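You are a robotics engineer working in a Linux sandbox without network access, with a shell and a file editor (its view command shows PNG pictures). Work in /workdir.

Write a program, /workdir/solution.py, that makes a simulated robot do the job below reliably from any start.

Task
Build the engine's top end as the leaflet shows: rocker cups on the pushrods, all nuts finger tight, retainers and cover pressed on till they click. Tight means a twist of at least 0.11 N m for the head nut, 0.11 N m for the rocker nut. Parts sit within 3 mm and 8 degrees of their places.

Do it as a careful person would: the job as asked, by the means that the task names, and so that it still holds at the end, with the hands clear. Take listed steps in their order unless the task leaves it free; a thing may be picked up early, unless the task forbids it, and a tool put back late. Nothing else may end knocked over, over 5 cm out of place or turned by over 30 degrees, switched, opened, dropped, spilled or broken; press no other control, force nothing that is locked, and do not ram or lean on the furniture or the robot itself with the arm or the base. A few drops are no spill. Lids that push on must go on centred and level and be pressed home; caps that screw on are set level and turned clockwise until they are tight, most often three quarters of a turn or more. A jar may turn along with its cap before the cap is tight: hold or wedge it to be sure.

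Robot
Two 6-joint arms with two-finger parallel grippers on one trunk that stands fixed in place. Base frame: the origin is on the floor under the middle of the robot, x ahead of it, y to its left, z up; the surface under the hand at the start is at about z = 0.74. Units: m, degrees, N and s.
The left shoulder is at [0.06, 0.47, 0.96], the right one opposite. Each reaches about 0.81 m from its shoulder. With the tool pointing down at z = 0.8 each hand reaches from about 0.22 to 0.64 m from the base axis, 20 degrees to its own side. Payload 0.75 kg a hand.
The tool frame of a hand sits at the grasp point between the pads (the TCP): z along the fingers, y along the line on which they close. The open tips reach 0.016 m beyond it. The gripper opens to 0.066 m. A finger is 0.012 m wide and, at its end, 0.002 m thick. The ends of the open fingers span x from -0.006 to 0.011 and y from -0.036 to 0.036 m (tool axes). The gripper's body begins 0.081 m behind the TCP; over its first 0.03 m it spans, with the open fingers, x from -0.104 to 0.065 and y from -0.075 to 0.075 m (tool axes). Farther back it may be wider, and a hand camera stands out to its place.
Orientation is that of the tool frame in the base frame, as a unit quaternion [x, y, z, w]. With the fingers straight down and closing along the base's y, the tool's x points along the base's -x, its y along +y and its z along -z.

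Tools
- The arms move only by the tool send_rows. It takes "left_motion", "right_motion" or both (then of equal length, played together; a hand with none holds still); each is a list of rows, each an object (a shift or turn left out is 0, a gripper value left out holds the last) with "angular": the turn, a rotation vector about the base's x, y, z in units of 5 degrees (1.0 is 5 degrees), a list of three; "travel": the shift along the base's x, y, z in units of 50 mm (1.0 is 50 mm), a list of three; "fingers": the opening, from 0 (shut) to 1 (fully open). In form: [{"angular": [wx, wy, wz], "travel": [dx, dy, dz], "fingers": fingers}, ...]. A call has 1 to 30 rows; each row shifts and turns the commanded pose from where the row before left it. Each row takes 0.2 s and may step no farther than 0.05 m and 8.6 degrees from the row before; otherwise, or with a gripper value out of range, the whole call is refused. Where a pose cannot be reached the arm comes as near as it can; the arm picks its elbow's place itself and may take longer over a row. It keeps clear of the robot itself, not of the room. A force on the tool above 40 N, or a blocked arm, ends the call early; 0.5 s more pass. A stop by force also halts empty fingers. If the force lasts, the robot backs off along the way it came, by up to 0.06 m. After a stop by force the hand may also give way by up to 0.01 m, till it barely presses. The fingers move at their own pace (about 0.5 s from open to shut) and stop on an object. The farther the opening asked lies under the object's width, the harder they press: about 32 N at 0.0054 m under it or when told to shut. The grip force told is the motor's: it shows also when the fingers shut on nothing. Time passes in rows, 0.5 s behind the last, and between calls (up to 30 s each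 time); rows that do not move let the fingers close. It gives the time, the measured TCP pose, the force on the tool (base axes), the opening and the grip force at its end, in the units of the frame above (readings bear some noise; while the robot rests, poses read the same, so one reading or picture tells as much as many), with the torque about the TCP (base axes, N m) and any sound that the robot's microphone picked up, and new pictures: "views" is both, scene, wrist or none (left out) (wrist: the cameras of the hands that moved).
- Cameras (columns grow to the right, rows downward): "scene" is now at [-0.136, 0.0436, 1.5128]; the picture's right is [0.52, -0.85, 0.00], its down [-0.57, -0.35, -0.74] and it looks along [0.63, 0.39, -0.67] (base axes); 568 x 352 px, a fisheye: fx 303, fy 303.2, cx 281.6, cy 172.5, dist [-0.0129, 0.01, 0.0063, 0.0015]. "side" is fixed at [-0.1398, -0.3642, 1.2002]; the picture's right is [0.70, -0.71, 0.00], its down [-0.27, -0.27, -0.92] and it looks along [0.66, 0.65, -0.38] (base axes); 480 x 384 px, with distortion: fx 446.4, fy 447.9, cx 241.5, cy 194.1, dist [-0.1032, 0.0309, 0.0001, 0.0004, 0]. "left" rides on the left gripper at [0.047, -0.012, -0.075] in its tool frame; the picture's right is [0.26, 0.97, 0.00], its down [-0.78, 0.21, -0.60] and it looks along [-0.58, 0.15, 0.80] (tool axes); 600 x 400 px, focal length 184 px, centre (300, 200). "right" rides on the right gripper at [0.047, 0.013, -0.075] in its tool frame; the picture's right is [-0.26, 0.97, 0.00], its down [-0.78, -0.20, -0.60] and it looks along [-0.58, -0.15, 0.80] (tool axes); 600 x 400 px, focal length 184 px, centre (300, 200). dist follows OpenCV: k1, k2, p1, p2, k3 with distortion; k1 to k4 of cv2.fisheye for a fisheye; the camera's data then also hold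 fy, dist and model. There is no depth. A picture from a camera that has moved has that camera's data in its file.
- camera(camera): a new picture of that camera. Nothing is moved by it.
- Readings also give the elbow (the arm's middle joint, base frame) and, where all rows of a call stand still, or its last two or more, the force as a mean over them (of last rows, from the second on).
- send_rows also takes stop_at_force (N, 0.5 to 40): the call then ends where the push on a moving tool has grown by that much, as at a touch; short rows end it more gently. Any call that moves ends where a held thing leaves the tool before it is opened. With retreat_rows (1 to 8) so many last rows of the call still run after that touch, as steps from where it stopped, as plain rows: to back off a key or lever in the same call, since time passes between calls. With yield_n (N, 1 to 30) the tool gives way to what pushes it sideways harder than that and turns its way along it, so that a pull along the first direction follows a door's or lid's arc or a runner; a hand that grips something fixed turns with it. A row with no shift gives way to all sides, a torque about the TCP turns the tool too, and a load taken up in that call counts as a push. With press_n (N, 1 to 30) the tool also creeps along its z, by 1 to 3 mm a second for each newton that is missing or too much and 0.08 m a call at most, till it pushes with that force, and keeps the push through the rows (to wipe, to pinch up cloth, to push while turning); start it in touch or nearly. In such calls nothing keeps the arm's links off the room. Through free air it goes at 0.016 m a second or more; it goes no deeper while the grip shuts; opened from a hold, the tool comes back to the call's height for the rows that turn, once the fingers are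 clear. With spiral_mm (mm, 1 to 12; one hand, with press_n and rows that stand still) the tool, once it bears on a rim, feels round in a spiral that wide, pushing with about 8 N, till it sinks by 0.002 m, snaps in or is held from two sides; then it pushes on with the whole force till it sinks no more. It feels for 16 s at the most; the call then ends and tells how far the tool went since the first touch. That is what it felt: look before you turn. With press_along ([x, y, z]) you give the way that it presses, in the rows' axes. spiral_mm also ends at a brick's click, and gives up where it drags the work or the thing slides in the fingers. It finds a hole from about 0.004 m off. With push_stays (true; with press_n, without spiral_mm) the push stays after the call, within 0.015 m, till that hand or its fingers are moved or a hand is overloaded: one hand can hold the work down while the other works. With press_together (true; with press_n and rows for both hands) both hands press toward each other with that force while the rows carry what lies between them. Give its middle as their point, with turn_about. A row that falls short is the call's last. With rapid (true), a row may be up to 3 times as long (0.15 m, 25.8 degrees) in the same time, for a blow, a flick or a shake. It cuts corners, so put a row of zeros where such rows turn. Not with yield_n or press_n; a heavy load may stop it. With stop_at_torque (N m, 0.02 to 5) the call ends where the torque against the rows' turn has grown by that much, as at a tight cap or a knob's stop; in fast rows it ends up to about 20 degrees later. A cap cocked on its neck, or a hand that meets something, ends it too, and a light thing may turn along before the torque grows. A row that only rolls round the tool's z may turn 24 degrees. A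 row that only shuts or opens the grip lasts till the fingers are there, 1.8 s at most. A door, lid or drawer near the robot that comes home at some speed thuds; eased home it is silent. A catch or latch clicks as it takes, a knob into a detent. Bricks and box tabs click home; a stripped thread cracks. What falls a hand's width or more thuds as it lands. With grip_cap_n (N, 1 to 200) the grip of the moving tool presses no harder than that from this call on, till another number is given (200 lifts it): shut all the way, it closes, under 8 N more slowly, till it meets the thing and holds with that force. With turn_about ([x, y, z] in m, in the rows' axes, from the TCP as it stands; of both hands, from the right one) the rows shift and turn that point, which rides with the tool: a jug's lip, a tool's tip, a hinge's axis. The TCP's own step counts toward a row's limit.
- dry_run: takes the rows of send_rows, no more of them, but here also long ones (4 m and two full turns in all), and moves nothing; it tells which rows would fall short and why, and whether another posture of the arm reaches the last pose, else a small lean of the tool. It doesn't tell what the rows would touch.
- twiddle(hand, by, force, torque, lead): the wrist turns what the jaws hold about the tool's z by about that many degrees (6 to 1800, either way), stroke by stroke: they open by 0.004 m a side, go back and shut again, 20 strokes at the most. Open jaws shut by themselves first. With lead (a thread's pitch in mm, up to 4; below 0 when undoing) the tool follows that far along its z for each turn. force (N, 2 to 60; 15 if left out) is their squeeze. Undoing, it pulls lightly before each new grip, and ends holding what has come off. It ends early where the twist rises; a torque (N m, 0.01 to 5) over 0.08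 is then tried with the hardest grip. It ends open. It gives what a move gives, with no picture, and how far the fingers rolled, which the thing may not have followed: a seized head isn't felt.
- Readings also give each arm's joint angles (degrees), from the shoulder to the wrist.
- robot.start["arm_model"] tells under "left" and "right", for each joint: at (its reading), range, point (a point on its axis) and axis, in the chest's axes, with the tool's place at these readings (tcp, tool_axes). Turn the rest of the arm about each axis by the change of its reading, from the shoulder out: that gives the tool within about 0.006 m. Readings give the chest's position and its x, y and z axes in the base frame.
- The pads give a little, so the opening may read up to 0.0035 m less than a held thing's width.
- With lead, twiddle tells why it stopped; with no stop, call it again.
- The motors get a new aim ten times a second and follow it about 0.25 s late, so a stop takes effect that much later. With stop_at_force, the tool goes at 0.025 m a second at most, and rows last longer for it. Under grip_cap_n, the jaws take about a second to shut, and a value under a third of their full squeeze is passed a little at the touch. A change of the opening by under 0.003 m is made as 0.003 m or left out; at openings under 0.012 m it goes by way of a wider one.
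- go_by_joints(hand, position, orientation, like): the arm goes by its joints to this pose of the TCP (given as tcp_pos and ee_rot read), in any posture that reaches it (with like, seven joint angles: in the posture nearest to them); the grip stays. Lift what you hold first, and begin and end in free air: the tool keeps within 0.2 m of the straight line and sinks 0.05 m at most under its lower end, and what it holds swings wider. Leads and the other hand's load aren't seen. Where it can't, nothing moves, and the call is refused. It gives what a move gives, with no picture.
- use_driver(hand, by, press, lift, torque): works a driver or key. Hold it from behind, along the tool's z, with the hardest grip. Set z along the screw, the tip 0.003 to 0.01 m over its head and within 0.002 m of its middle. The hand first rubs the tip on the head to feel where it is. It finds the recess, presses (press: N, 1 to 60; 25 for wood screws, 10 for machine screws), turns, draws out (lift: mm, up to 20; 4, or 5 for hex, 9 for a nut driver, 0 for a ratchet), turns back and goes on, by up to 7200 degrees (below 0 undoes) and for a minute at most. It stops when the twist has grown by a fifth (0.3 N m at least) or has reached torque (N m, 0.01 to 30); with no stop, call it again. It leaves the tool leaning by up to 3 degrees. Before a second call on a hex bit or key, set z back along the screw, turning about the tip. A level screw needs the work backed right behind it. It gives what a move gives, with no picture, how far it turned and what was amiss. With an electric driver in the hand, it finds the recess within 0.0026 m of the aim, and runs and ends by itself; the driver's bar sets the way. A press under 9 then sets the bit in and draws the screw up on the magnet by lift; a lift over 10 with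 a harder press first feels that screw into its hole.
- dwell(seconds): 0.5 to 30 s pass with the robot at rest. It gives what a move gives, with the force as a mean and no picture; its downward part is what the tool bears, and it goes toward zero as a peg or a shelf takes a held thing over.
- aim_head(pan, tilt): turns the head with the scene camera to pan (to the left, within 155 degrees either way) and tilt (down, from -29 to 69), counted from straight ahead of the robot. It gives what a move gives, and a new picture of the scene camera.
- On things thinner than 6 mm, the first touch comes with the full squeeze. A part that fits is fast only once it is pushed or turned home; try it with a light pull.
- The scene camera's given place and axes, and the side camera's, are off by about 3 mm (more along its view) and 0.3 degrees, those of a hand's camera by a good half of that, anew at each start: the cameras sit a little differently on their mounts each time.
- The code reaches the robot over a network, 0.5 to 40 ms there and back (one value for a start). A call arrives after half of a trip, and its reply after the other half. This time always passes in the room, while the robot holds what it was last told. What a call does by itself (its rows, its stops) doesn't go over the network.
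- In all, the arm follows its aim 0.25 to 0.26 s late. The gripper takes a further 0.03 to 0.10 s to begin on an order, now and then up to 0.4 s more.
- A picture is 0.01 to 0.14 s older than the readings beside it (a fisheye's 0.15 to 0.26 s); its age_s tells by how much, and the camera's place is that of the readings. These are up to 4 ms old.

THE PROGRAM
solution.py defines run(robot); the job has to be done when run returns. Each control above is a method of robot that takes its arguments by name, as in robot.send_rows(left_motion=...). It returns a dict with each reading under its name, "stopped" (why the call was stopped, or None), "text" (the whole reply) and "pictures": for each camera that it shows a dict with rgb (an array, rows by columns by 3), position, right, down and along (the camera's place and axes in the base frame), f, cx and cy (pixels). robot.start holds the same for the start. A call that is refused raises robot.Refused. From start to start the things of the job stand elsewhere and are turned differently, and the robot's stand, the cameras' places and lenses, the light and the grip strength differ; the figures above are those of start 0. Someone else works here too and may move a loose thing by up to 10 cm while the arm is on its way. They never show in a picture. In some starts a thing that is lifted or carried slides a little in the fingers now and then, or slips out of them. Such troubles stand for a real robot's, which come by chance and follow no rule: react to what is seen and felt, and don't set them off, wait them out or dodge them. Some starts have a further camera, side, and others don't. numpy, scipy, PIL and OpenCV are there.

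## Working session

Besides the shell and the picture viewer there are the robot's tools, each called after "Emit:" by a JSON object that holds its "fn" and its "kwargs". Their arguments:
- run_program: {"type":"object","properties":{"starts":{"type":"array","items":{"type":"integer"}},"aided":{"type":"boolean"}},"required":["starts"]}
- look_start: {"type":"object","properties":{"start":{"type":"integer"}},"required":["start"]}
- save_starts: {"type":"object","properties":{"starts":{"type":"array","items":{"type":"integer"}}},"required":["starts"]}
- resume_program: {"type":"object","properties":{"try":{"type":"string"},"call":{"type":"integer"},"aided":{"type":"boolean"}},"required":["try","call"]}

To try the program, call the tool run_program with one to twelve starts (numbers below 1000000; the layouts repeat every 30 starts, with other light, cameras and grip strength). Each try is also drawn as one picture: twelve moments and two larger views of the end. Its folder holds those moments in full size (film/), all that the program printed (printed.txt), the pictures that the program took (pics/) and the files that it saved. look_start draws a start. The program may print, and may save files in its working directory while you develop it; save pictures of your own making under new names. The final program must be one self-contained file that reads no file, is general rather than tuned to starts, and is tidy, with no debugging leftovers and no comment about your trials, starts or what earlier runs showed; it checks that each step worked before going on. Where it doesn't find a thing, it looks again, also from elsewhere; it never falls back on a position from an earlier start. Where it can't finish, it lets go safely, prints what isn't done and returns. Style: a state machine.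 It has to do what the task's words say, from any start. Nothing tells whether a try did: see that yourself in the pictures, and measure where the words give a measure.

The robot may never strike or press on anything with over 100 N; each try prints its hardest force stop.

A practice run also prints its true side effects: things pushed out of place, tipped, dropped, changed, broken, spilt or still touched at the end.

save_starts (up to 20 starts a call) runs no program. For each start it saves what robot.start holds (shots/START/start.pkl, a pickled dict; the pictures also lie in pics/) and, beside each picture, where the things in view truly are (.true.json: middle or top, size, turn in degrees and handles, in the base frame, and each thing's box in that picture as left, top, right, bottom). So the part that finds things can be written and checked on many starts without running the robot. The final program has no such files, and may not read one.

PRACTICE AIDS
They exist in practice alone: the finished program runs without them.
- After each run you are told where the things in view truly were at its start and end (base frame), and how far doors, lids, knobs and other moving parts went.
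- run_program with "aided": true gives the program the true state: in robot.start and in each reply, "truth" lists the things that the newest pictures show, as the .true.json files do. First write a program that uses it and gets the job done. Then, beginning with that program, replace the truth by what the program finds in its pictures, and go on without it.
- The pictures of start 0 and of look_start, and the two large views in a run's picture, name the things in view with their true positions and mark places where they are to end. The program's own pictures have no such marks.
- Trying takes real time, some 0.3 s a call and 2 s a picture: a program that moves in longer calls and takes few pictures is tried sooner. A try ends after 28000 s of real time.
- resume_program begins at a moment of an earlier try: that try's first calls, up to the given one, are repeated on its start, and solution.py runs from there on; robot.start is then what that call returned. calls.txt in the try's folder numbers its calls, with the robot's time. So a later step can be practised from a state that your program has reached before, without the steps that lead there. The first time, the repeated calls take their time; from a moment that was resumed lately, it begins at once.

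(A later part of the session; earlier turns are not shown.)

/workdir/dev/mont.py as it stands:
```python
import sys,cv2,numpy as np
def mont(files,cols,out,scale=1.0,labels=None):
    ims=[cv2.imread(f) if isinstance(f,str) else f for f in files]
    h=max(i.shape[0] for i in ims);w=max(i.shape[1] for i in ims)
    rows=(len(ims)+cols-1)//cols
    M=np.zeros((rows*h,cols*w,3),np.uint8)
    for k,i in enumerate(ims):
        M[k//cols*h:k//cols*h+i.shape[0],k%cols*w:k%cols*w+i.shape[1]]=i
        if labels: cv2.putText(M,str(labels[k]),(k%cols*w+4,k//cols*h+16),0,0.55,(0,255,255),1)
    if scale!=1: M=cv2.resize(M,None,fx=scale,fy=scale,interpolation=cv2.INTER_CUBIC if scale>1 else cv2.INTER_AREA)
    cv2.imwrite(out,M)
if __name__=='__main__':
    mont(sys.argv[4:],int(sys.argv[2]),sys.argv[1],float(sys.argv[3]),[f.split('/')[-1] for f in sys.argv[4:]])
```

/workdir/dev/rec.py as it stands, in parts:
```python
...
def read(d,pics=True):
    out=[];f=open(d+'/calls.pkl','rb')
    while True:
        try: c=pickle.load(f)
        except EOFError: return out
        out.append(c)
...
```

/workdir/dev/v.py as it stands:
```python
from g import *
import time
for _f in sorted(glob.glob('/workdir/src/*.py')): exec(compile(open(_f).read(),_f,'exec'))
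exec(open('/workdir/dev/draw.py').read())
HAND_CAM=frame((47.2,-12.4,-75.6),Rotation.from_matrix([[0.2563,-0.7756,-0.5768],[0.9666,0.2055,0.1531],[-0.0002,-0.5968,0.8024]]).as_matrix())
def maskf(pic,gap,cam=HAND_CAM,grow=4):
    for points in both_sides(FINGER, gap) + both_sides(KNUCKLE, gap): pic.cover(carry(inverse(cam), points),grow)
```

```bash
cd /workdir; sed -n 1,290p src/k_work.py
```

```text
# ------------------------------------------------------------------ the work

TIGHT = 0.11        # N m
LIFTABLE = 435.0    # the longest lever at which the shoulder lifts the cylinder head
TRIES = 16


class Job:
    """One part and its seat, which is given in the frame of the thing that it goes on."""

    def __init__(self, thing, base, seat, gates, stop):
        self.thing, self.kind, self.base, self.seat = thing, thing.kind, base, seat
        self.gates = gates    # the heights over its seat at which the part meets a stud or a hole
        self.stop = stop      # the height to which the hand lowers it
        self.until = stop     # and where it lets go, if the hand cannot follow so far
        self.yaw = 0.0
        self.bias = (0, 0)    # how far beside its seat it is aimed
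        self.home = None      # where it was laid out
        self.refuted = []     # spots that looked like it, and were something else
        self.fast = not (self.kind.pitch or self.kind.clicks)
        self.tries = 0
        self.idle = []        # the wrist's twist while the nut runs freely
        self.strokes = 0


def list_jobs(kit):
    block, head = kit[BLOCK][0], kit[CYLINDER_HEAD][0]
    steps = [(DOWEL, block, DOWEL_HOLES, -8.0, (8.0,), -1.5),
             (GASKET, block, [(0, 0)], 0.0, (STUD, 12.0), 4.5),
             (CYLINDER_HEAD, block, [(0, 0)], 2.0, (STUD - 2, 10.0), -3.0),
             (HEAD_NUT, block, STUDS, HEAD + 2, (STUD - HEAD - 2,), 7.2),
             (SPRING, head, VALVES, HEAD + 5.4, (32.1, 7.0), -1.0),
             (RETAINER, head, VALVES, HEAD + 27.8, (9.7,), 0.0),
             (PUSHROD, head, PUSHROD_HOLES, -37.5, (HEAD + 42.9, 39.5), -1.0),
             (ROCKER, head, ROCKER_STUDS, HEAD + 39.0, (18.9,), -1.0),
             (ROCKER_NUT, head, ROCKER_STUDS, HEAD + 51.5, (6.4,), 6.3),
             (COVER, head, [(0, 0)], HEAD, (68.0, 6.5), -1.0)]
    return [Job(thing, base, flat(x, y, z), gates, stop)
            for kind, base, places, z, gates, stop in steps for thing, (x, y) in zip(kit[kind], places)]


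def likeliest(misses):
    """Where to aim next, after a part has landed on a rim at each of these offsets from its seat."""
    grid = np.mgrid[-2:2.1:0.2, -2:2.1:0.2].reshape(2, -1).T
    odds = np.exp(-(grid ** 2).sum(1) / 0.8)
    for miss in misses:
        odds *= 1 - 0.7 * np.exp(-((grid - miss) ** 2).sum(1) / 0.8)
    return grid[odds.argmax()]


class Builder:
    """The state machine. Each state is a method that does one step, checks it, and names the next state."""

    def __init__(self, robot):
        self.robot = robot
        self.hand = Hand(robot)
        self.arm, self.world = self.hand.arm, self.hand.world
        self.scout = Scout(robot, self.hand)
        self.jobs, self.job = [], None
        self.state = "survey"

    def step(self):
        try:
            self.state = getattr(self, self.state)()
        except (Trouble, self.robot.Refused) as trouble:
            print(f"{self.state}: {trouble}")
            if self.job is None or self.state in ("give_up", "finish"):
                self.state = "report"
            else:
                self.job.tries += 1
                self.state = "recover" if self.job.tries < TRIES else "give_up"

    # what the states share

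    def seat(self):
        return self.world.pose(self.job.base) @ self.job.seat

    def offset(self):
        """The part's pose, seen from its seat."""
        return inverse(self.seat()) @ self.world.pose(self.job.thing)

    def height(self):
        return self.offset()[2, 3]

    def aside(self):
        return norm(self.offset()[:2, 3])

    def aim(self, height):
        """The tool's pose that holds the part at this height over its seat."""
        return self.seat() @ flat(*self.job.bias, height, self.job.yaw) @ inverse(self.job.thing.pose)

    def is_threaded(self):
        """Whether the part sits on its stud or in its hole, however far down."""
        return self.aside() < 3.5 and self.height() < self.job.gates[0] + 1.5 and lean(self.offset()) < 12 * DEG

    def is_home(self):
        turn = abs(heading(self.offset())) if self.job.kind.keyed else 0.0
        return is_seen(self.job.thing) and self.aside() < 2.5 and self.height() < 2.8 and max(lean(self.offset()), turn) < 7 * DEG

    def move_part(self, height, free=False):
        self.hand.line(self.aim(height), 3.0, self.job.thing.pose[:3, 3], look=True, free=free)

    def line_up(self, height, within, free=True):
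        return self.hand.home_in(lambda: self.aim(height), within, 2.0, 5, point=self.job.thing.pose[:3, 3], free=free)

    def sink(self, goal, stride=12.0):
        """Lowers the part in strides; tells whether it got near the goal."""
        while True:
            start = self.height()
            self.move_part(max(goal, start - stride))
            if self.height() < goal + 2.5:
                return True
            if self.height() > start - 1.3:
                return False

    def feel(self):
        """Lets the part find its way off a rim."""
        self.arm.spiral()
        self.shaken()
        self.hand.look()

    def shaken(self, share=1.0):
        """The block stands loose, and may shift when it is pushed."""
        self.world.loosen(self.block, share * slack((0.5, 0.5, 0.02), (0.01, 0.01, 0.3)))

    def shut(self):
        kind = self.job.kind
        self.hand.fingers(0, grip_cap_n=kind.force)
        self.hand.grip_gap = self.arm.gap
        if not -3.6 - 3 * (not self.grip.serves and kind is ROCKER) < self.arm.gap - self.grip.width < 2.4:
            raise Trouble(f"the fingers missed the {kind.name}")

    def plan_grip(self):
        job, world, thing, kind = self.job, self.world, self.job.thing, self.job.kind
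        pose, threaded = world.pose(thing), self.is_threaded()
        if lean(pose) < 40 * DEG:
            target = raised(self.seat(), max(job.stop, 0)) if kind.keyed and not threaded else None
            return choose_grip(world, thing, [0] if kind.pitch and threaded else range(0, 52, 4), target, kind.rise)
        ends = [choose_side_grip(world, Room(world, [thing]), kind, end) for end in [pose] + [pose @ kind.over_end] * kind.even]
        if ends[-1][0] < ends[0][0]:
            world.turn_over(thing)
        return min(ends, key=lambda end: end[0])[1]

    def set_down(self):
        """Lets go of the part in the open, and returns the pose in which it should settle there."""
        hand, world, thing, opening = self.hand, self.world, self.job.thing, min(OPEN, self.arm.gap + 7)
        tool, pose = choose_spot(world, thing, self.scout.ground, opening)
        hand.travel(raised(tool, 25))
        hand.home_in(lambda: tool, 4.0, 1.2, 3, 4.0, free=False)
        world.lay(thing, pose)
        if thing.kind.weight:
            hand.bear(0.0)
            self.arm.relax()
        hand.fingers(opening)
        hand.line(world.tool() @ flat(z=-16), 3.0, free=False)
        self.withdraw()
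        return pose

    def pull_out(self):
        rise = self.job.gates[0] + 12 - self.height() if self.aside() < 15 else 15.0
        self.hand.line(self.hand.drawn_in(raised(self.world.tool(), max(rise, 3.0))), 5.0, look=True, free=False)

    def view_seat(self):
        self.hand.view(self.job.thing, stances_round(self.seat()[:3, 3] + self.job.kind.height * UP, (0, 30), (45, 70), (0, 15)))

    def withdraw(self, spare=22.0):
        """Draws the open fingers up till they are over the part."""
        world, thing = self.world, self.job.thing
        top = carry(world.pose(thing), thing.kind.skin)[:, 2].max()
        rise = np.clip(top + spare - carry(world.tool(), (0, 0, TIP))[2], 5, 90)
        self.hand.line(self.hand.drawn_in(raised(world.tool(), rise)), 6.0, look=True, free=False)

    # the states

    def survey(self):
        self.scout.clear_view()
        kit = self.scout.find_kit()
        self.scout.gauge_arm(kit)
        self.block, self.tray = kit[BLOCK][0], kit[TRAY][0]
        self.scout.turned_round(self.block)
        self.jobs = list_jobs(kit)
        return "next"

    def next(self):
        if not self.jobs:
            return "finish"
        self.job = self.jobs[0]
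        thing = self.job.thing
        if not thing.watched:
            thing.watched = True
            self.world.loosen(thing, slack((0.7, 0.7, 0.1), (0.2, 0.2, 1)))
        self.job.home = self.world.pose(thing)
        return "approach"

    def approach(self):
        """Brings the open fingers over the part, and makes sure that it is there."""
        hand, world, thing, kind = self.hand, self.world, self.job.thing, self.job.kind
        self.grip, planned = self.plan_grip(), world.pose(thing)
        if self.grip is None:
            raise Trouble(f"there is no way to grip the {kind.name}")
        hand.travel(self.grip.tool(planned, self.grip.depth + 30), self.grip.opening)
        if kind.keyed and kind.tints and kind is not COVER and not self.is_threaded() and self.scout.turned_round(thing):
            return "approach"
        if not is_seen(thing):
            return "search"
        change = difference(world.pose(thing), planned)
        return "approach" if norm(change[:3]) > 12 or kind.closings and norm(change[3:]) > 12 * DEG else "grasp"

    def search(self):
        """The part has been moved, or has fallen; it may have fallen into its place."""
        job, world, thing = self.job, self.world, self.job.thing
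        job.tries += 1
        if job.tries >= TRIES:
            return "give_up"
        around = world.pose(thing)[:3, 3]
        if self.aside() < 40:
            world.put(thing, job.base, job.seat @ flat(yaw=job.yaw), slack((0.7, 0.7, 1.5), (1, 1, 4)))
            self.view_seat()
            if is_seen(thing):
                return "check" if job.fast and self.is_home() else "approach"
        else:
            around = (around + job.home[:3, 3]) / 2
        world.lay(thing, job.home)
        self.scout.find_again(thing, around, job.home, job.refuted)
        return "approach"

    def grasp(self):
        job, hand, world, thing, kind, grip = self.job, self.hand, self.world, self.job.thing, self.job.kind, self.grip
        hand.home_in(lambda: grip.tool(world.pose(thing), grip.depth + 5), 2.2, 3.0, 3, 8.0)
        if thing.support is not None and thing.support < 0.25:
            self.withdraw(40)
            return "search"
        hand.home_in(lambda: grip.tool(world.pose(thing)), 1.6, 1.3, 3, 4.0, free=False)
        threaded = self.is_threaded()
        if kind.pitch and threaded:
            return "screw"
        self.shut()
        if norm(difference(world.pose(thing), job.home)[:3]) < 8:
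            job.home = world.pose(thing)
        world.pinch(thing, grip.spot)
        self.clicks, job.until = self.arm.clicks, job.stop
        if threaded:
            job.yaw = heading(self.offset()) if not kind.period else 0.0
            return "insert"
        return "lift"

    def lift(self):
        job, hand, world = self.job, self.hand, self.world
        if job.kind.weight:
            self.slide_nearer(LIFTABLE - 20 * job.tries)
        start = world.tool()
        hand.bear(job.kind.weight)
        hand.line(raised(start, job.kind.rise), 5.0, look=True, free=False)
        world.loosen(self.tray, slack((0.2, 0.2, 0.01), (0.01, 0.01, 0.05)))
        if world.tool()[2, 3] < start[2, 3] + job.kind.rise / 2:
            hand.bear(0.0)
            hand.line(start, 5.0, look=True, free=False)
            job.tries += 1
            return "lift" if job.tries < TRIES else "give_up"
        if job.kind is GASKET and job.home[2, 3] < TABLE + 30 and not any(t.kind is STAND for t in world.things):
            world.add(STAND, job.home)
        return "carry" if self.grip.serves else "regrip"

    def regrip(self):
        """Sets the part down to take it anew; one that has fallen over is stood up on the way."""
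        job = self.job
        job.tries += 1
        if job.tries >= TRIES:
            return "give_up"
        return "approach" if self.scout.look_close(job.thing, self.set_down()) else "search"

    def slide_nearer(self, limit):
        """The shoulder cannot lift the cylinder head from far out, so it is first slid inward over the table."""
        hand, world = self.hand, self.world
        room, (points, sizes) = Room(world), hand.body([self.arm.gap])
        for _ in range(3):
            start = world.tool()
            best, inward = (lever(world, start) - 5, None), unit((world.chain.shoulder - start[:3, 3]) * (1, 1, 0))
            if best[0] < limit - 5:
                return
            for bearing in np.radians(range(-75, 76, 15)):
                for distance in range(6, 130, 6):
                    tool = frame(start[:3, 3] + distance * spin(bearing * UP) @ inward, start[:3, :3])
                    q = world.solve(tool, self.arm.q)
                    if q is None or abs(q[4]) < 7 * DEG or room.clearance(carry(raised(tool, 8), points), sizes) < 4:
                        break
                    cost = max(lever(world, tool), limit - 12) + 0.03 * distance
                    best = min(best, (cost, tool), key=lambda pair: pair[0])
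            if best[1] is None:
                return
```

```bash
cd /workdir; sed -n 291,560p src/k_work.py
```

```text
            hand.line(best[1], 4.0, look=True, free=False)

    def choose_yaw(self):
        """The handiest way round to bring the part down to where it is let go; None if the hand does not fit there."""
        job, world, kind = self.job, self.world, self.job.kind
        room, best = Room(world), (math.inf, None)
        for job.yaw in [0.0] if kind.keyed else np.radians(range(0, 360, 10)):
            cost = stance_cost(world, room, self.aim(max(job.until, 0)), kind.width + 8, job.gates[0] + 10 - max(job.until, 0))
            if cost is not None and kind is PUSHROD:
                back = inverse(world.pose(job.base))
                eye = (back @ self.aim(job.gates[0] + 15) @ world.mount)[:3, 3]
                cost += 3 * job.base.shape.hides(eye, carry(job.seat, [(0, 0, job.gates[0] + 15)]), 2.0)[0]
            if cost is not None and cost < best[0]:
                best = cost, job.yaw
        return best[1]

    def carry(self):
        job, hand, world, kind = self.job, self.hand, self.world, self.job.kind
        job.bias = (0, 0)
        for job.until in [job.stop] + [job.gates[0] - 28] * (kind is PUSHROD):
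            yaw = self.choose_yaw()
            if yaw is not None:
                break
        else:
            return "regrip"
        job.yaw = yaw
        hover = self.aim(job.gates[0] + 22)
        if kind is CYLINDER_HEAD:
            beside = [frame(hover[:3, 3] + distance * spin(bearing * UP)[:, 0], hover[:3, :3])
                      for distance in (110, 150) for bearing in np.radians(range(0, 360, 20))]
            hand.view(job.base, [tool for tool in beside if lever(world, tool) < LIFTABLE and abs(world.wrist_bend(tool)) > 10 * DEG])
        hand.travel(self.aim(job.gates[0] + 22))
        if job.base.support is not None and job.base.support < 0.25:
            raise Trouble(f"the {job.base.kind.name} is not where it was")
        return "start_nut" if kind.pitch else "insert"

    def insert(self):
        job = self.job
        for gate in job.gates:
            if job.until < gate < self.height() + 2.5 and job.kind is PUSHROD and gate == job.gates[0]:
                self.feed_rod(gate)
            elif job.until < gate < self.height() + 2.5:
                self.pass_gate(gate, gate == job.gates[0])
        near = max(job.until, 0) + (4.5 if job.kind.clicks else 3)
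        if not self.sink(job.until) and self.height() > near and job.kind is not PUSHROD:
            self.feel()
            if self.height() > near:
                raise Trouble(f"the {job.kind.name} does not go home")
        return "press" if job.kind.clicks else "release"

    def pass_gate(self, gate, first):
        """Gets the part over the tip of a stud, or into the mouth of a hole. A hard push on the rim would swing it
        round between the pads, so it is rather lifted and aimed anew."""
        job, misses = self.job, []
        within = 2.5 if first and job.kind is COVER else 0.6
        if not first and self.height() > gate + 5:
            self.sink(gate + 3)
        for attempt in range(8):
            if first or attempt or self.aside() > 1.0:
                self.line_up(gate + 3, within, first)
            misses.append(self.offset()[:2, 3])
            if self.sink(max(gate - 6, job.stop), 8.0 if job.kind.tints else 4.0) or self.height() < gate - 3:
                return
            if attempt % 4 == 3:
                self.feel()
                if self.height() < gate - 3:
                    return
            if lean(self.offset()) > 10 * DEG:
                raise Trouble(f"the {job.kind.name} has swung round in the fingers")
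            job.bias = likeliest(misses)
        raise Trouble(f"the {job.kind.name} does not go on")

    def feed_rod(self, gate):
        """A pushrod that is pushed beside its hole skids off, so it goes down by steps that hardly press."""
        for _ in range(6):
            if self.height() < gate + 15:
                self.move_part(gate + 22)
            self.world.sight_rod(self.hand.picture, self.job.thing)
            self.line_up(gate + 9, 1.5)
            self.line_up(gate + 4, 0.8)
            stalls = 0
            while stalls < 2 and self.aside() < (1.6 if self.height() > gate - 2 else 3.0):
                start = self.height()
                self.move_part(start - 3.5)
                stalls += self.height() > start - 1.3
                if self.height() < gate - 7:
                    return
        raise Trouble("the pushrod does not find its hole")

    def start_nut(self):
        """Sets a nut on the tip of its stud."""
        job = self.job
        for _ in range(6):
            self.line_up(job.gates[0] + 2.2, 0.6)
            self.move_part(job.stop - 2.0)
            if self.height() > job.stop + 1.0:
                self.move_part(job.stop - 3.0)
            if self.aside() < 0.85 and self.height() < job.stop + 1.2:
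                upright = lean(inverse(self.seat()) @ self.world.tool() @ frame(axes=pointing(0))) < 3.5 * DEG
                return "screw" if upright and abs(job.thing.pose[0, 3]) < 2.5 else "release"
        raise Trouble(f"the {job.kind.name} does not sit on its stud")

    def over_nut(self):
        """The upright pose of the tool, nearest to the present one, that grips the nut by two flats."""
        pose, yaw = self.world.pose(self.job.thing), facing(self.world.tool())
        return grip_pose(self.job.kind, pose, pointing(yaw + wrap(heading(pose) - yaw, 60 * DEG)))

    def take_nut(self):
        if not self.hand.held:
            miss = difference(self.world.tool(), self.over_nut())
            if norm(miss[:2]) > 1.0 or abs(miss[2]) > 1.5 or norm(miss[3:5]) > 2 * DEG or abs(miss[5]) > 7 * DEG:
                self.hand.home_in(self.over_nut, 1.0, 1.5, 3, free=False)
            self.shut()

    def leave_nut(self, height):
        job = self.job
        pose = job.seat @ flat(z=max(height, 0.0), yaw=facing(self.world.tool()) - heading(self.seat()))
        self.world.put(job.thing, job.base, pose, slack((0.15, 0.15, 0.8), (0.3, 0.3, 14)))
        self.shaken(0.4)

    def roll_limit(self, way):
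        """How far the last joint can turn one way before the hand's body meets something."""
        room, q = Room(self.world), self.arm.q.copy()
        while way * q[5] < 150 * DEG and room.clearance(carry(self.world.tool(q + way * np.eye(6)[5] * 0.2), BODY)) > 12:
            q[5] += way * 5 * DEG
        return q[5]

    def screw(self):
        """One stroke: the fingers roll the nut on, let go of it and roll back."""
        job, arm, kind = self.job, self.arm, self.job.kind
        self.take_nut()
        height, first, high = min(self.height(), job.stop), arm.q[5], self.roll_limit(1)
        free = arm.roll(self.roll_limit(-1), kind.pitch, stop_at_torque=0.08)
        job.idle += [arm.twist()] * free
        self.hand.note(False)
        self.leave_nut(height - kind.pitch * (first - arm.q[5]) / (2 * math.pi))
        arm.roll(high - (high - arm.aim[5]) % (60 * DEG), opening=kind.width + 9, look=True)
        self.hand.note(True)
        job.strokes += 1
        if not free and self.height() < 2.0:
            return "tighten"
        if job.strokes % 14 == 0:
            raise Trouble(f"the {kind.name} does not run down")
        return "screw"

    def tighten(self):
        """Turns the nut on by small steps, till the wrist feels well over the twist asked for or the pads give way."""
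        job, arm = self.job, self.arm
        self.take_nut()
        idle, gap, twists, best = max(np.median(job.idle or [0.04]), 0.0), arm.gap, [0.0], 0.0
        while len(twists) < 32 and best < 1.6 * TIGHT and arm.gap < gap + 0.7:
            arm.roll(arm.aim[5] - 2.5 * DEG)
            twists.append(arm.twist() - idle)
            best = np.mean(twists[-2:])
        job.fast = best > 1.25 * TIGHT
        self.hand.note(False)
        self.leave_nut(0.0)
        self.hand.fingers(job.kind.width + 9, look=not job.fast)
        if not job.fast:
            job.tries += 1
            return "screw" if job.tries < TRIES else "give_up"
        self.withdraw()
        return "check"

    def press(self):
        if self.arm.clicks == self.clicks:
            self.arm.press(32)
        self.job.fast = self.arm.clicks > self.clicks
        self.shaken()
        self.hand.note(False)
        return "release"

    def release(self):
        job, hand = self.job, self.hand
        self.world.hand_over(job.thing, job.base)
        self.world.loosen(job.thing, slack((0.7, 0.7, 3.0 if job.kind is GASKET else 1.2), 0.7 if job.kind.tints else 2))
        if job.kind.weight:
            hand.bear(0.0)
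            self.arm.relax()
        self.shaken()
        hand.fingers(min(OPEN, job.kind.width + 9))
        self.withdraw()
        return "check"

    def check(self):
        """Looks whether the part has stayed in its place."""
        job, world, thing, kind = self.job, self.world, self.job.thing, self.job.kind
        for again in (False, True):
            if again and not is_seen(thing):
                self.view_seat()
            if job.fast and not self.is_home():
                seat = self.seat() @ flat(yaw=0.0 if kind.keyed else heading(self.offset()))
                world.reconsider(self.hand.picture, thing, seat, slack((0.4, 0.4, 0.8), (1, 1, 2)), -0.08)
        if not is_seen(thing):
            return "search"
        if job.fast and self.is_home():
            if kind is CYLINDER_HEAD:
                world.put(thing, job.base, job.seat, slack((0.4, 0.4, 0.4), (0.1, 0.1, 0.3)))
            else:
                world.put(thing, job.base, job.seat @ flat(yaw=heading(self.offset())), slack(0.1, 0.1))
                thing.watched = False
            self.jobs.pop(0)
            return "next"
        if kind.pitch and not job.fast and self.is_threaded():
            job.tries += 1
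            return "approach" if job.tries < TRIES else "give_up"
        raise Trouble(f"the {kind.name} is not home")

    def recover(self):
        """Gets the hand back into free air, with the part or without it."""
        job, hand, world, thing = self.job, self.hand, self.world, self.job.thing
        self.arm.relax()
        hand.note(False)
        if hand.has_lost_hold():
            world.hand_over(thing, None)
            world.loosen(thing, slack(3, 5))
            hand.bear(0.0)
            hand.fingers(self.grip.opening)
            self.withdraw()
            return "search"
        if hand.held:
            self.pull_out()
            return "regrip" if not self.grip.serves or job.tries % 3 == 0 and not job.kind.tints else "carry"
        hand.fingers(min(OPEN, job.kind.width + job.kind.spare))
        self.withdraw()
        return "approach"

    def give_up(self):
        """Sets down what the hand holds, or leaves it where it is guided."""
        if self.hand.held and self.is_threaded():
            self.release()
        elif self.hand.held and not self.hand.has_lost_hold():
            self.arm.relax()
            self.hand.note(False)
            self.pull_out()
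            self.set_down()
        return "finish"

    def finish(self):
        self.hand.travel(LOOKOUT, look=False)
        return "report"

    def report(self):
        if self.job is None:
            print("Not done: nothing has been fitted.")
        elif self.jobs:
            print("Not done:", ", ".join(job.kind.name for job in self.jobs))
        else:
            print("The top end is built.")
        return None


def run(robot):
    builder = Builder(robot)
    while builder.state:
        builder.step()
```

```bash
cd /workdir; cat dev/h.py; cat dev/ov.py | head -60; ls runs | tail -8; ls runs/040_start65 | head -30
```

```text
"""Development harness: logging, checkpoints."""
import os
for _k in ('OMP_NUM_THREADS','OPENBLAS_NUM_THREADS'): os.environ[_k]='1'
from v import *
from rec import *
import v as _v, io, re, sys
np.set_printoptions(suppress=True,linewidth=200,precision=2)
KINDS={k.name:k for k in vars(_v).values() if isinstance(k,Kind)}
LOG=[None]
def log(*a):
    if LOG[0] is None: LOG[0]=open('log.txt','w')
    print(*a,file=LOG[0],flush=True)
def both(*a): log('!!',*a);print(*a)
_v.print=both
class P(pickle.Pickler):
    def persistent_id(s,o):
        if isinstance(o,Kind): return 'k'+o.name
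        if isinstance(o,(Rec,Play)): return 'robot'
        if isinstance(o,Picture): return 'none'
        if isinstance(o,Shape):
            for k in KINDS.values():
                if k.shape is o: return 's'+k.name
        if isinstance(o,np.ndarray) and o.ndim==3 and o.dtype==np.uint8: return 'none'
def save(b,tag=''):
    with open('ck_%04d_%.2f.pkl'%(b.robot.n,b.hand.arm.reply['t']),'wb') as f: P(f).dump((b,b.robot.n))
def restore(path,robot):
    class U(pickle.Unpickler):
        def persistent_load(s,i): return robot if i=='robot' else None if i=='none' else KINDS[i[1:]] if i[0]=='k' else KINDS[i[1:]].shape
    b,robot.n=U(open(path,'rb')).load();return upgrade(b)
def begin(robot):
    robot=Rec(robot)
    if robot.start['t']>1:
        c=glob.glob('/workdir/runs/*_start%s/ck_*.pkl'%os.getcwd().split('start')[-1]);c=[f for f in c if abs(float(f.split('_')[-1][:-4])-robot.start['t'])<2.5]
        for f in sorted(c,reverse=True):
            b=restore(f,robot)
            if np.abs(np.array(b.hand.arm.reply['left_joint angles'])-robot.start['left_joint angles']).max()<0.25:
                both('resumed',f);b.arm.__dict__.setdefault('commanded',b.arm.chain.pose(b.arm.aim));robot.base=robot.n;robot._put('resumed',{},f)
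                [setattr(j,'idle',getattr(j,'idle',[])) or setattr(j,'strokes',getattr(j,'strokes',0)) for j in b.jobs];b.hand.picture=Picture(robot.start['pictures']['left']);b.world.mask_fingers(b.hand.picture,b.arm.gap);return b
        raise SystemExit('no checkpoint')
    return Builder(robot)
def pose6(p): return '%s %s'%(p[:3,3].round(1),(spin_vector(p[:3,:3])/DEG).round(1))
def state(hand):
    r=hand.arm.reply
    return 'F%s gap %.1f/%.0fN'%(np.array(r['left_ft_force']).round(0).astype(int),hand.arm.gap,r['left_grasp_force'])
def sups(w): return ' '.join('%s:%.2f'%(t.kind.name.replace(' ','')[:7],t.support) for t in w.things if t.watched and t.support is not None)
def extra(r):
    keep=[l for l in r['text'].split('\n') if not re.match(r'(t|(left|right) joints allow.*|stops so far.*|(left|right)_mean force|left_\w+( angles)?|right_\w+( angles)?|chest \w+|head pan, tilt|truth)\s*:',l)]
    return ' | '.join(keep)[:300]
B=[None]
def off():
    b=B[0]
    if b is None or b.job is None: return ''
    o=b.offset()
    return 'OFF '+pose6(o) if norm(o[:2,3])<15 else ''
def wrap_method(cls,name):
    f=getattr(cls,name)
    def g(s,*a,**k):
        r=f(s,*a,**k);w=s.world
        e=''
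        if a and isinstance(a[0],np.ndarray) and a[0].shape==(4,4):
            d=difference(w.tool(),a[0]);e='err %s %s'%((carry(w.tool(),(0,0,TIP))-carry(a[0],(0,0,TIP))).round(1),(d[3:]/DEG).round(1))
        look=k.get('look',name in('travel','look'))
        log(' ',s.robot.n,'t%.0f'%s.arm.reply['t'],name,e,state(s),sups(w) if look else '',('held %s %.0f'%(s.held.pose[:3,3].round(1),180-lean(s.held.pose)/DEG)) if s.held and look else '',off() if look else '')
        return r
    setattr(cls,name,g)
for n in('line','travel','fingers','look'): wrap_method(Hand,n)
_take=Arm.take
def take(s,reply):
    e=extra(reply) if 'text' in reply and reply is not s.robot.start else ''
    if e: log('    >>',s.robot.n,e)
    return _take(s,reply)
Arm.take=take
_roll=Arm.roll
def roll(s,angle,*a,**k):
    q=s.q[5];r=_roll(s,angle,*a,**k);b=B[0];e=''
    if b and s.reply.get('truth'):
        p=b.seat();t=[t for t in s.reply['truth'] if t['name']==b.job.kind.name and np.hypot(t['centre'][0]*1000-p[0,3],t['centre'][1]*1000-p[1,3])<20]
        if t: e='true %s %s'%(t[0]['yaw'],t[0]['centre'][2])
    log(' ',s.robot.n,'t%.0f roll %.0f>%.0f tw %.2f'%(s.reply['t'],q/DEG,s.q[5]/DEG,s.twist()),state(b.hand) if b else '',e);return r
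Arm.roll=roll
_note=Hand.note
def note(s,look):
    _note(s,look)
    if look and sys._getframe(1).f_code.co_name=='screw': log(' ',s.robot.n,'seen',sups(s.world),off(),'miss',(difference(s.world.tool(),B[0].over_nut())*[1,1,1,57,57,57]).round(1))
Hand.note=note
_slip=World.allow_slip
def slip(s,pic,thing,shapes):
    p=thing.pose;_slip(s,pic,thing,shapes)
    if p is not thing.pose: log('    SLIP',pose6(thing.pose@inverse(p)),(thing.pose[:3,3]-p[:3,3]).round(1))
World.allow_slip=slip
_find=Scene.find
def find(s,*a,**k):
    t=time.process_time();r=_find(s,*a,**k);log('    found %.2f'%r[1],pose6(r[0])+' lean %.0f'%(lean(r[0])/DEG) if r[0] is not None else '','%.0fs'%(time.process_time()-t));return r
Scene.find=find
_study=World.study
def study(s,pic,gap):
    _study(s,pic,gap)
    if B[0]:
        back=inverse(s.camera());sh=s.shapes()
        uv=[pic.project(carry(back@s.pose(t),pic.outline(sh[t],back@s.pose(t),s.screens(t,sh))[0])).astype(np.float32) for t in sh]
        pickle.dump((uv,[t.kind.name for t in sh],cv2.imencode('.jpg',pic.rgb[:,:,::-1],[1,95])[1]),open('ov_%04d.pkl'%B[0].robot.n,'wb'))
World.study=study
_spot=_v.choose_spot
def spot(*a):
    t=time.process_time();r=_spot(*a);held=r[0]@a[1].pose;log('    spot tool lean %.0f'%(180-lean(r[0])/DEG),'part lean %.0f'%(lean(held)/DEG),'settles',pose6(r[1]),'%.0fs'%(time.process_time()-t));return r
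_v.choose_spot=spot
def upgrade(b):
    """old checkpoints"""
    b.hand.__dict__.setdefault('grip_gap',b.arm.gap if b.hand.held else 0.)
    for j in b.jobs: j.__dict__.setdefault('refuted',[]);j.__dict__.setdefault('until',j.stop)
    if b.job and b.job.home is None: b.job.home=b.world.pose(b.job.thing)
    g=getattr(b,'grip',None)
    if g is not None and not hasattr(g,'serves'): b.grip=Grip(g.kind,g.yaw,g.tilt,g.roll,g.rake)
    if not hasattr(b.scout,'ground'):
        pts=np.concatenate([carry(b.world.pose(t),t.kind.skin)[:,:2] for t in b.world.things if t.kind.tints and t.kind is not LEAFLET or t.kind is STAND]).astype(np.float32)
        hull=cv2.convexHull(pts);b.scout.ground=np.array([p for p in WORK_AREA[::2] if cv2.pointPolygonTest(hull,p[:2],True)>22])
    return b
def go(b,until=None):
    B[0]=b;t0=time.process_time();last=None
    while b.state:
        if b.state!='survey' and b.robot.n!=last and b.state in('approach','carry','insert','start_nut','recover','search','tighten','press','check','regrip'): save(b);last=b.robot.n
        st=b.state;log('==',b.robot.n,st,b.job.kind.name if b.job else '','left',len(b.jobs),'tries',b.job.tries if b.job else 0,'cpu %.0f'%(time.process_time()-t0))
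        b.step()
        if b.state=='recover' and b.hand.has_lost_hold():
            r=b.robot.camera(camera='scene');key=b.job.kind.name.split()[-1]
            both('DROP',b.job.kind.name,'at',b.robot.n,'t',b.arm.reply['t'],pose6(b.world.pose(b.job.thing)),'home',pose6(b.job.home),[(t['centre'],t.get('size'),t.get('yaw')) for t in r.get('truth',[]) if t['name'].endswith(key) or key=='rocker' and t['name']=='rocker arm'])
        if st=='approach' and getattr(b,'grip',None): g=b.grip;log('    %s yaw %.0f tilt %.0f rake %.0f'%(type(g).__name__,g.yaw/DEG,g.tilt/DEG,getattr(g,'rake',0)),(b.arm.q/DEG).round(0),pose6(b.world.pose(b.job.thing)))
        if until and until(b): save(b);break
def run(robot): go(begin(robot))
"""ov.py run 'n n n' [box x0,y0,x1,y1] [scale] [cols] [raw]"""
import sys,pickle,cv2,numpy as np,glob
from mont import mont
d=glob.glob('/workdir/runs/'+sys.argv[1])[0];ns=sys.argv[2].split()
have=sorted(int(f[-8:-4]) for f in glob.glob(d+'/ov_*.pkl'))
N=[]
for n in ns:
    if '-' in n: a,b=map(int,n.split('-'));N+=[h for h in have if a<=h<=b]
    elif int(n) in have: N.append(int(n))
box=np.array([int(x) for x in (sys.argv[3] if len(sys.argv)>3 and sys.argv[3]!='all' else '0,0,600,400').split(',')]);s=float(sys.argv[4]) if len(sys.argv)>4 else 1;cols=int(sys.argv[5]) if len(sys.argv)>5 else 3
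ims=[]
for n in N:
    uv,names,png=pickle.load(open(d+'/ov_%04d.pkl'%n,'rb'));im=cv2.imdecode(png,1)
    im=(255*(im/255.)**.8).astype(np.uint8)
    c=cv2.resize(im[box[1]:box[3],box[0]:box[2]],None,fx=s,fy=s,interpolation=cv2.INTER_CUBIC)
    if len(sys.argv)<=6:
      for k,U in enumerate(uv):
        for u in U: cv2.circle(c,tuple((((np.clip(u,-999,999)-box[:2]+.5)*s-.5)*8).astype(int)),5 if s<2 else 8,[(0,0,255),(0,255,0),(255,255,0),(255,0,255),(0,255,255)][k%5],-1,cv2.LINE_AA,3)
    ims.append(cv2.rotate(c,cv2.ROTATE_180))
mont(ims,cols,'/workdir/tmp/m.png',1,N)
037_start67
038_start68
038_start69
039_start1
039_start2
039_start3
039_start4
040_start65
calls.pkl
calls.txt
ck_0464_1104.50.pkl
ck_0466_1112.80.pkl
ck_0467_1117.60.pkl
ck_0477_1155.30.pkl
ck_0480_1158.30.pkl
ck_0483_1162.30.pkl
ck_0486_1165.10.pkl
ck_0489_1168.80.pkl
ck_0492_1171.50.pkl
ck_0495_1174.00.pkl
ck_0498_1176.70.pkl
ck_0501_1179.20.pkl
ck_0504_1181.90.pkl
ck_0507_1184.30.pkl
ck_0510_1187.10.pkl
ck_0513_1189.60.pkl
ck_0516_1192.30.pkl
ck_0519_1194.30.pkl
ck_0522_1197.00.pkl
ck_0525_1198.90.pkl
ck_0528_1201.70.pkl
ck_0531_1203.70.pkl
ck_0534_1206.40.pkl
ck_0537_1208.40.pkl
ck_0540_1211.10.pkl
ck_0543_1213.20.pkl
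ck_0546_1216.00.pkl
film
```

```bash
cd /workdir; cat dev/x17.py; cat dev/crop.py; cat dev/t17.py; cat dev/st.py
```

```text
"""drops every part early in a carry, and records how it lands"""
from h import *
import h,random
NAMES={'dowel':'locating dowel','gasket':'copper head gasket','head':'cylinder head','spring':'valve spring','retainer':'spring retainer','pushrod':'engine pushrod','rocker':'rocker arm','cover':'rocker cover'}
def drop(b,rnd):
    hand,w,arm=b.hand,b.world,b.arm
    f=hand.follow
    def cut(path,opening=None,look=False,free=True):
        k=rnd.randint(2,7);rows=arm.rows([q+arm.stiction.lead(q,np.sign(q-arm.q)) for q in path[:k+1]])
        rows[max(0,len(rows)-2)]['fingers']=min(1,(b.job.kind.width+12)/OPEN);arm.send(rows+[{}]*3);arm.relax();hand.note(False);return True
    hand.follow=cut
    t=w.tool();s=b.seat()
    try: hand.travel(frame(np.r_[s[:2,3],max(s[2,3]+b.job.gates[0]+22+b.job.kind.low,900)]-(40,0,0),pointing(facing(t),10*DEG)))
    finally: del hand.follow
def truth_of(b,reply):
    w,th=b.world,b.job.thing;name=NAMES.get(th.kind.name,th.kind.name)
    c=[t for t in reply.get('truth',[]) if t['name']==name or th.kind is COVER and 'cover' in t['name']]
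    others=[o.true if hasattr(o,'true') else w.pose(o)[:3,3] for o in w.things if o is not th and getattr(o,'was',o.kind) is th.kind]
    c=[t for t in c if all(norm(np.array(t['centre'][:2])*1000-o[:2])>6 for o in others)]
    return c[0] if c else None
def run(robot):
    b=begin(robot);B[0]=b;rnd=random.Random(os.getcwd());b.step();w,hand=b.world,b.hand
    order=[DOWEL,RETAINER,ROCKER_NUT,HEAD_NUT,SPRING,ROCKER,PUSHROD,GASKET,COVER]
    jobs=sorted([j for j in b.jobs if j.kind in order],key=lambda j:order.index(j.kind));out=[]
    for j in jobs:
        b.jobs=[j];b.state='next'
        go(b,lambda b:b.state in('carry','search','recover','give_up'))
        th=j.thing
        try:
            if b.state!='carry':
                both('skip',j.kind.name,b.state);th.watched=False
                if hand.held: w.hand_over(th,None)
                hand.fingers(OPEN);b.withdraw();continue
            drop(b,rnd);at=w.pose(th);w.hand_over(th,None);w.things.remove(th);hand.fingers(OPEN,look=True);t=None;ns=[]
            mid=(at[:3,3]+j.home[:3,3])/2
            for yaw in (None,0,70,-70):
                if yaw is not None:
                    toward=math.atan2(*(mid[:2]-w.chain.shoulder[:2])[::-1])+yaw*DEG
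                    g=hand.drawn_in(frame(np.r_[mid[:2],TABLE+(170 if j.kind is not COVER else 210)],pointing(toward)))
                    if w.solve(g) is None: continue
                    hand.travel(g)
                save(b);ns.append(b.robot.n);t=truth_of(b,b.robot.last) or t
            if t is None: t=truth_of(b,b.robot.camera(camera='scene'))
            if t:
                c=np.array(t['centre'])*1000
                both('%-10s from z %.0f, %3.0f from drop, %3.0f from home; at %s tilt %s z %s'%(j.kind.name,at[2,3],norm((c-at[:3,3])[:2]),norm((c-j.home[:3,3])[:2]),c[:2],t.get('tilt'),t.get('foot_top_z')))
                r=max(t['size'][:2])*500+4 if j.kind is not PUSHROD else 8
                o=w.add(Kind('spring',Shape().solid(-r,r,-r,r,-6,6),10),frame(c));o.kind=SPRING;o.true=c;o.was=j.kind;o.pose=frame(c-(0,0,11))
            else: both(j.kind.name,'from z %.0f lost'%at[2,3])
            out.append((j.kind.name,ns,t,at,j.home));pickle.dump(out,open('drops.pkl','wb'))
        except Trouble as e: both('trouble',e)
from h import *
from mont import mont
ims=[];N=[]
def crop(c,n,place,r=45,size=300):
    if not c[n][2].get('pictures',{}).get('left'): return
    pic=Picture(unpack(c[n][2])['pictures']['left'])
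    u=pic.project(carry(inverse(pic.pose),place)).astype(int)
    im=cv2.copyMakeBorder(pic.rgb[:,:,::-1],r,r,r,r,0)
    u=np.clip(u,0,(599,399));im=im[u[1]:u[1]+2*r,u[0]:u[0]+2*r]
    ims.append(cv2.resize((255*(im/255.)**.7).astype(np.uint8),(size,size),interpolation=cv2.INTER_CUBIC)[::-1,::-1].copy());N.append(n)
def show(cols=4): mont(ims,cols,'/workdir/tmp/m.png',1,N)
"""offline search on recorded drops: t17.py starts [kinds] """
from h import *
import h
from mont import mont
h.LOG[0]=open('/dev/null','w')
class R: Refused=Exception
ims=[];N=[];want=sys.argv[2].split(',') if len(sys.argv)>2 else None
for s in sys.argv[1].split(','):
    d='/workdir/runs/039_start'+s;D=pickle.load(open(d+'/drops.pkl','rb'));c=read(d)
    for i,(name,ns,t,at,home) in enumerate(D):
        if want and name not in want and '%d'%i not in want: continue
        if not want and t and t['tilt']<5 and name in('head nut','retainer','spring') and i%3: continue
        line='%s.%d %-10s %s'%(s,i,name,t and t['tilt']);t0=time.process_time()
        for n in ns[:3]:
            b=restore(glob.glob(d+'/ck_%04d*'%n)[0],R());w=b.world;th=b.job.thing
            pic=Picture(unpack(c[n][2])['pictures']['left']);w.mask_fingers(pic,b.arm.gap)
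            S=Scene(w,pic,th,(at[:3,3]+home[:3,3])/2);spots=S.spots(260,[]);S.note=(0,0)
            pose,score=S.find(260);e=''
            if t:
                tc=np.array(t['centre'])*1000;rank=[k for k,p in enumerate(spots) if norm((p-tc)[:2])<12+(th.kind.height/2 if th.kind is PUSHROD else 20*(th.kind.keyed))]
                e='r%s'%(rank[0] if rank else '-')
                if pose is not None:
                    sk=th.kind.skin;m=carry(pose,(sk.min(0)+sk.max(0))/2);e+=' d%3.0f z%2.0f'%(norm((m-tc)[:2]),m[2]-tc[2])
            line+=' | %.2f (%.2f %.2f) %3.0f %-12s'%(score,*S.note,lean(pose)/DEG if pose is not None else -1,e)
            if want:
                back=inverse(w.camera());im=pic.rgb[:,:,::-1].copy()
                for p in spots: cv2.circle(im,tuple(pic.project(carry(back,p)).astype(int)),9,(255,0,255),1)
                if pose is not None:
                    for u in pic.project(carry(back@pose,pic.outline(th.kind.shape,back@pose)[0])): cv2.circle(im,tuple((u*8).astype(int)),4,(0,255,255),-1,cv2.LINE_AA,3)
                ims.append(im[::-1,::-1].copy());N.append('%s.%d %.2f'%(s,i,score))
        print(line,'%.0fs'%(time.process_time()-t0),flush=True)
if ims: mont(ims[:9],3,'/workdir/tmp/m.png',1,N[:9])
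"""st.py glob: per kind statistics of states"""
import sys,glob,re,collections
S=collections.defaultdict(list);C=collections.defaultdict(list);SL=collections.Counter()
for d in sorted(glob.glob('/workdir/runs/'+sys.argv[1])):
    cur=None;prev=''
    for l in open(d+'/log.txt'):
        m=re.match(r'== (\d+) (\w+) (.*?) left \d+ tries (\d+)',l)
        if m:
            if cur and cur[0] in('insert','start_nut') and cur[4]==0: S[cur[1]].append('%d%s'%(int(m[1])-cur[2],'s'*cur[3]))
            if m[2]=='check' and m[4]=='0':
                o=re.search(r'OFF \[([^\]]*)\]',prev)
                if o: v=[float(x) for x in o[1].split()];C[m[3]].append('%.1f'%v[2])
            cur=[m[2],m[3],int(m[1]),0,int(m[4])]
        elif 'since the first touch' in l and cur: cur[3]+=1
        elif 'SLIP' in l and cur: SL[cur[1]+':'+cur[0]]+=1
        prev=l
for k in S: print(k,'calls',' '.join(S[k]))
for k in C: print(k,'z',' '.join(C[k]))
print(dict(SL))
```

```bash
cd /workdir/dev; python3 ov.py 040_start65 "466 467 470" 220,80,400,260 2.2 3; python3 - <<'E'
from h import *
c=read('/workdir/runs/040_start65')
print(len(c), list(c)[:3] if isinstance(c,dict) else '')
for n in (474,475,476,481):
    try:
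        r=c[n][2]; print(n,c[n][0],r.get('left_tcp_pos'),r.get('left_joint angles'),r.get('left_elbow'), r.get('right_tcp_pos'), r.get('right_elbow'))
    except Exception as e: print(n,e)
E
```

```text
88 
474 list index out of range
475 list index out of range
476 list index out of range
481 list index out of range
```

View /workdir/tmp/m.png

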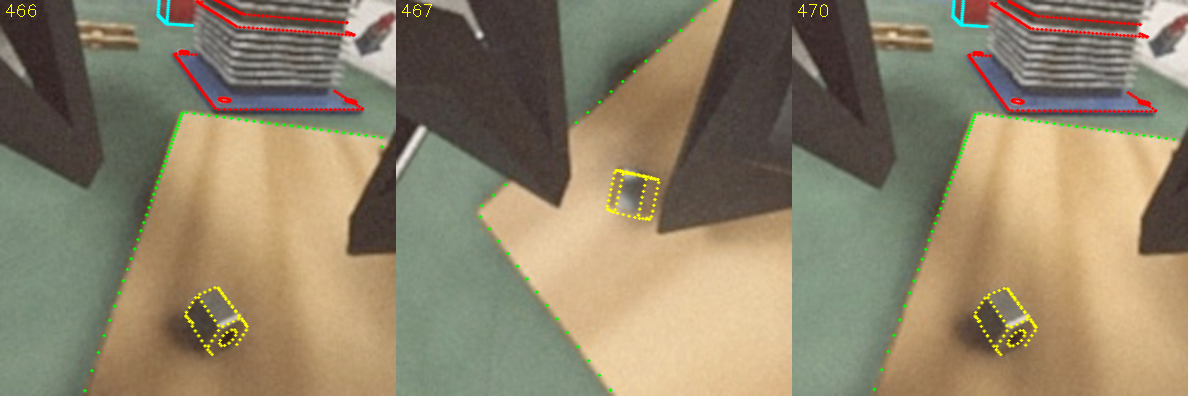

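```bash
cd /workdir/dev; python3 ov.py 040_start65 "466 467" 250,110,370,230 3.3 3 raw; cat rec.py; python3 - <<'E'
from h import *
c=read('/workdir/runs/040_start65')
for n in range(8,20):
    r=c[n][2]; print(n,c[n][0],r.get('left_tcp_pos'),r.get('left_joint angles'),r.get('left_elbow'))
print(r.get('right_tcp_pos'), r.get('right_elbow'))
E
```

```text
"""Development only: records calls, so that a try can be gone through again offline."""
import pickle,os,time,traceback,glob,json,cv2,numpy as np
class Rec:
    def __init__(s,robot):
        s._r=robot;s.start=robot.start;s.Refused=robot.Refused;s.n=0;s._f=open('calls.pkl','wb');s._put('start',{},robot.start)
    def _put(s,name,kw,r):
        if isinstance(r,dict):
            r=dict(r);r['pictures']={k:{**p,'rgb':cv2.imencode('.png',np.asarray(p['rgb']),[cv2.IMWRITE_PNG_COMPRESSION,1])[1]} for k,p in (r.get('pictures') or {}).items()}
        pickle.dump((name,kw,r),s._f);s._f.flush()
    def __getattr__(s,name):
        def call(**kw):
            s.n+=1
            try: r=getattr(s._r,name)(**kw)
            except s.Refused as e: s._put(name,kw,str(e));raise
            s._put(name,kw,r);s.last=r;return r
        return call
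def read(d,pics=True):
    out=[];f=open(d+'/calls.pkl','rb')
    while True:
        try: c=pickle.load(f)
        except EOFError: return out
        out.append(c)
def unpack(r):
    return {**r,'pictures':{k:{**p,'rgb':cv2.imdecode(p['rgb'],1)} for k,p in r['pictures'].items()}}
class End(BaseException): pass
class Play:
    class Refused(Exception): pass
    def __init__(s,d,upto=10**9): s.c=read(d);s.start=unpack(s.c[0][2]);s.n=0;s.upto=upto
    def __getattr__(s,name):
        def call(**kw):
            s.n+=1
            if s.n>=len(s.c) or s.n>s.upto: raise End
            nm,k,r=s.c[s.n]
            if nm!=name: print('DIVERGED',s.n,nm,name);raise End
            if isinstance(r,str): raise s.Refused(r)
            s.last=unpack(r);return s.last
        return call
8 send_rows [0.3361, -0.0014, 0.9208] [60.4, 40.7, 0.0, 54.7, -1.9, 82.7, 77.0] [0.179, 0.261, 1.1489]
9 send_rows [0.3339, 0.0052, 0.9219] [60.1, 38.8, 0.0, 57.8, -1.7, 81.3, -60.6] [0.1771, 0.2672, 1.1559]
10 send_rows [0.3331, 0.0067, 0.9237] [60.1, 38.2, 0.0, 58.7, -1.7, 80.9, -72.7] [0.176, 0.269, 1.159]
11 send_rows [0.2228, -0.0303, 0.8274] [79.7, 55.2, 0.0, 49.4, -20.8, 90.8, 104.0] [0.11, 0.194, 1.082]
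12 send_rows [0.2147, -0.0317, 0.8234] [81.1, 56.0, 0.0, 49.0, -22.1, 91.3, 114.8] [0.104, 0.1911, 1.0782]
13 go_by_joints [0.2143, -0.0318, 0.8246] [81.1, 56.0, 0.0, 48.7, -22.1, 91.6, 114.8] [0.104, 0.1911, 1.0782]
14 camera None None None
15 go_by_joints [0.2145, -0.0315, 0.8252] [81.1, 56.0, 0.0, 48.6, -22.1, 91.8, 114.7] [0.104, 0.1911, 1.0782]
16 send_rows [0.2145, -0.0323, 0.8252] [81.1, 56.0, 0.0, 48.6, -22.1, 91.6, 114.8] [0.104, 0.1911, 1.0782]
17 send_rows [0.2142, -0.0331, 0.8284] [81.1, 55.6, 0.0, 48.7, -22.0, 91.6, 114.8] [0.1031, 0.192, 1.0798]
18 send_rows [0.2029, -0.0585, 0.7967] [78.4, 45.8, 0.0, 70.8, -11.4, 57.7, 75.8] [0.112, 0.2191, 1.1269]
19 go_by_joints [0.2029, -0.0586, 0.7968] [78.4, 45.7, 0.0, 70.9, -11.4, 57.5, 75.8] [0.112, 0.2191, 1.1269]
[0.2999, -0.4803, 1.0372] [0.0021, -0.4672, 1.26]
```

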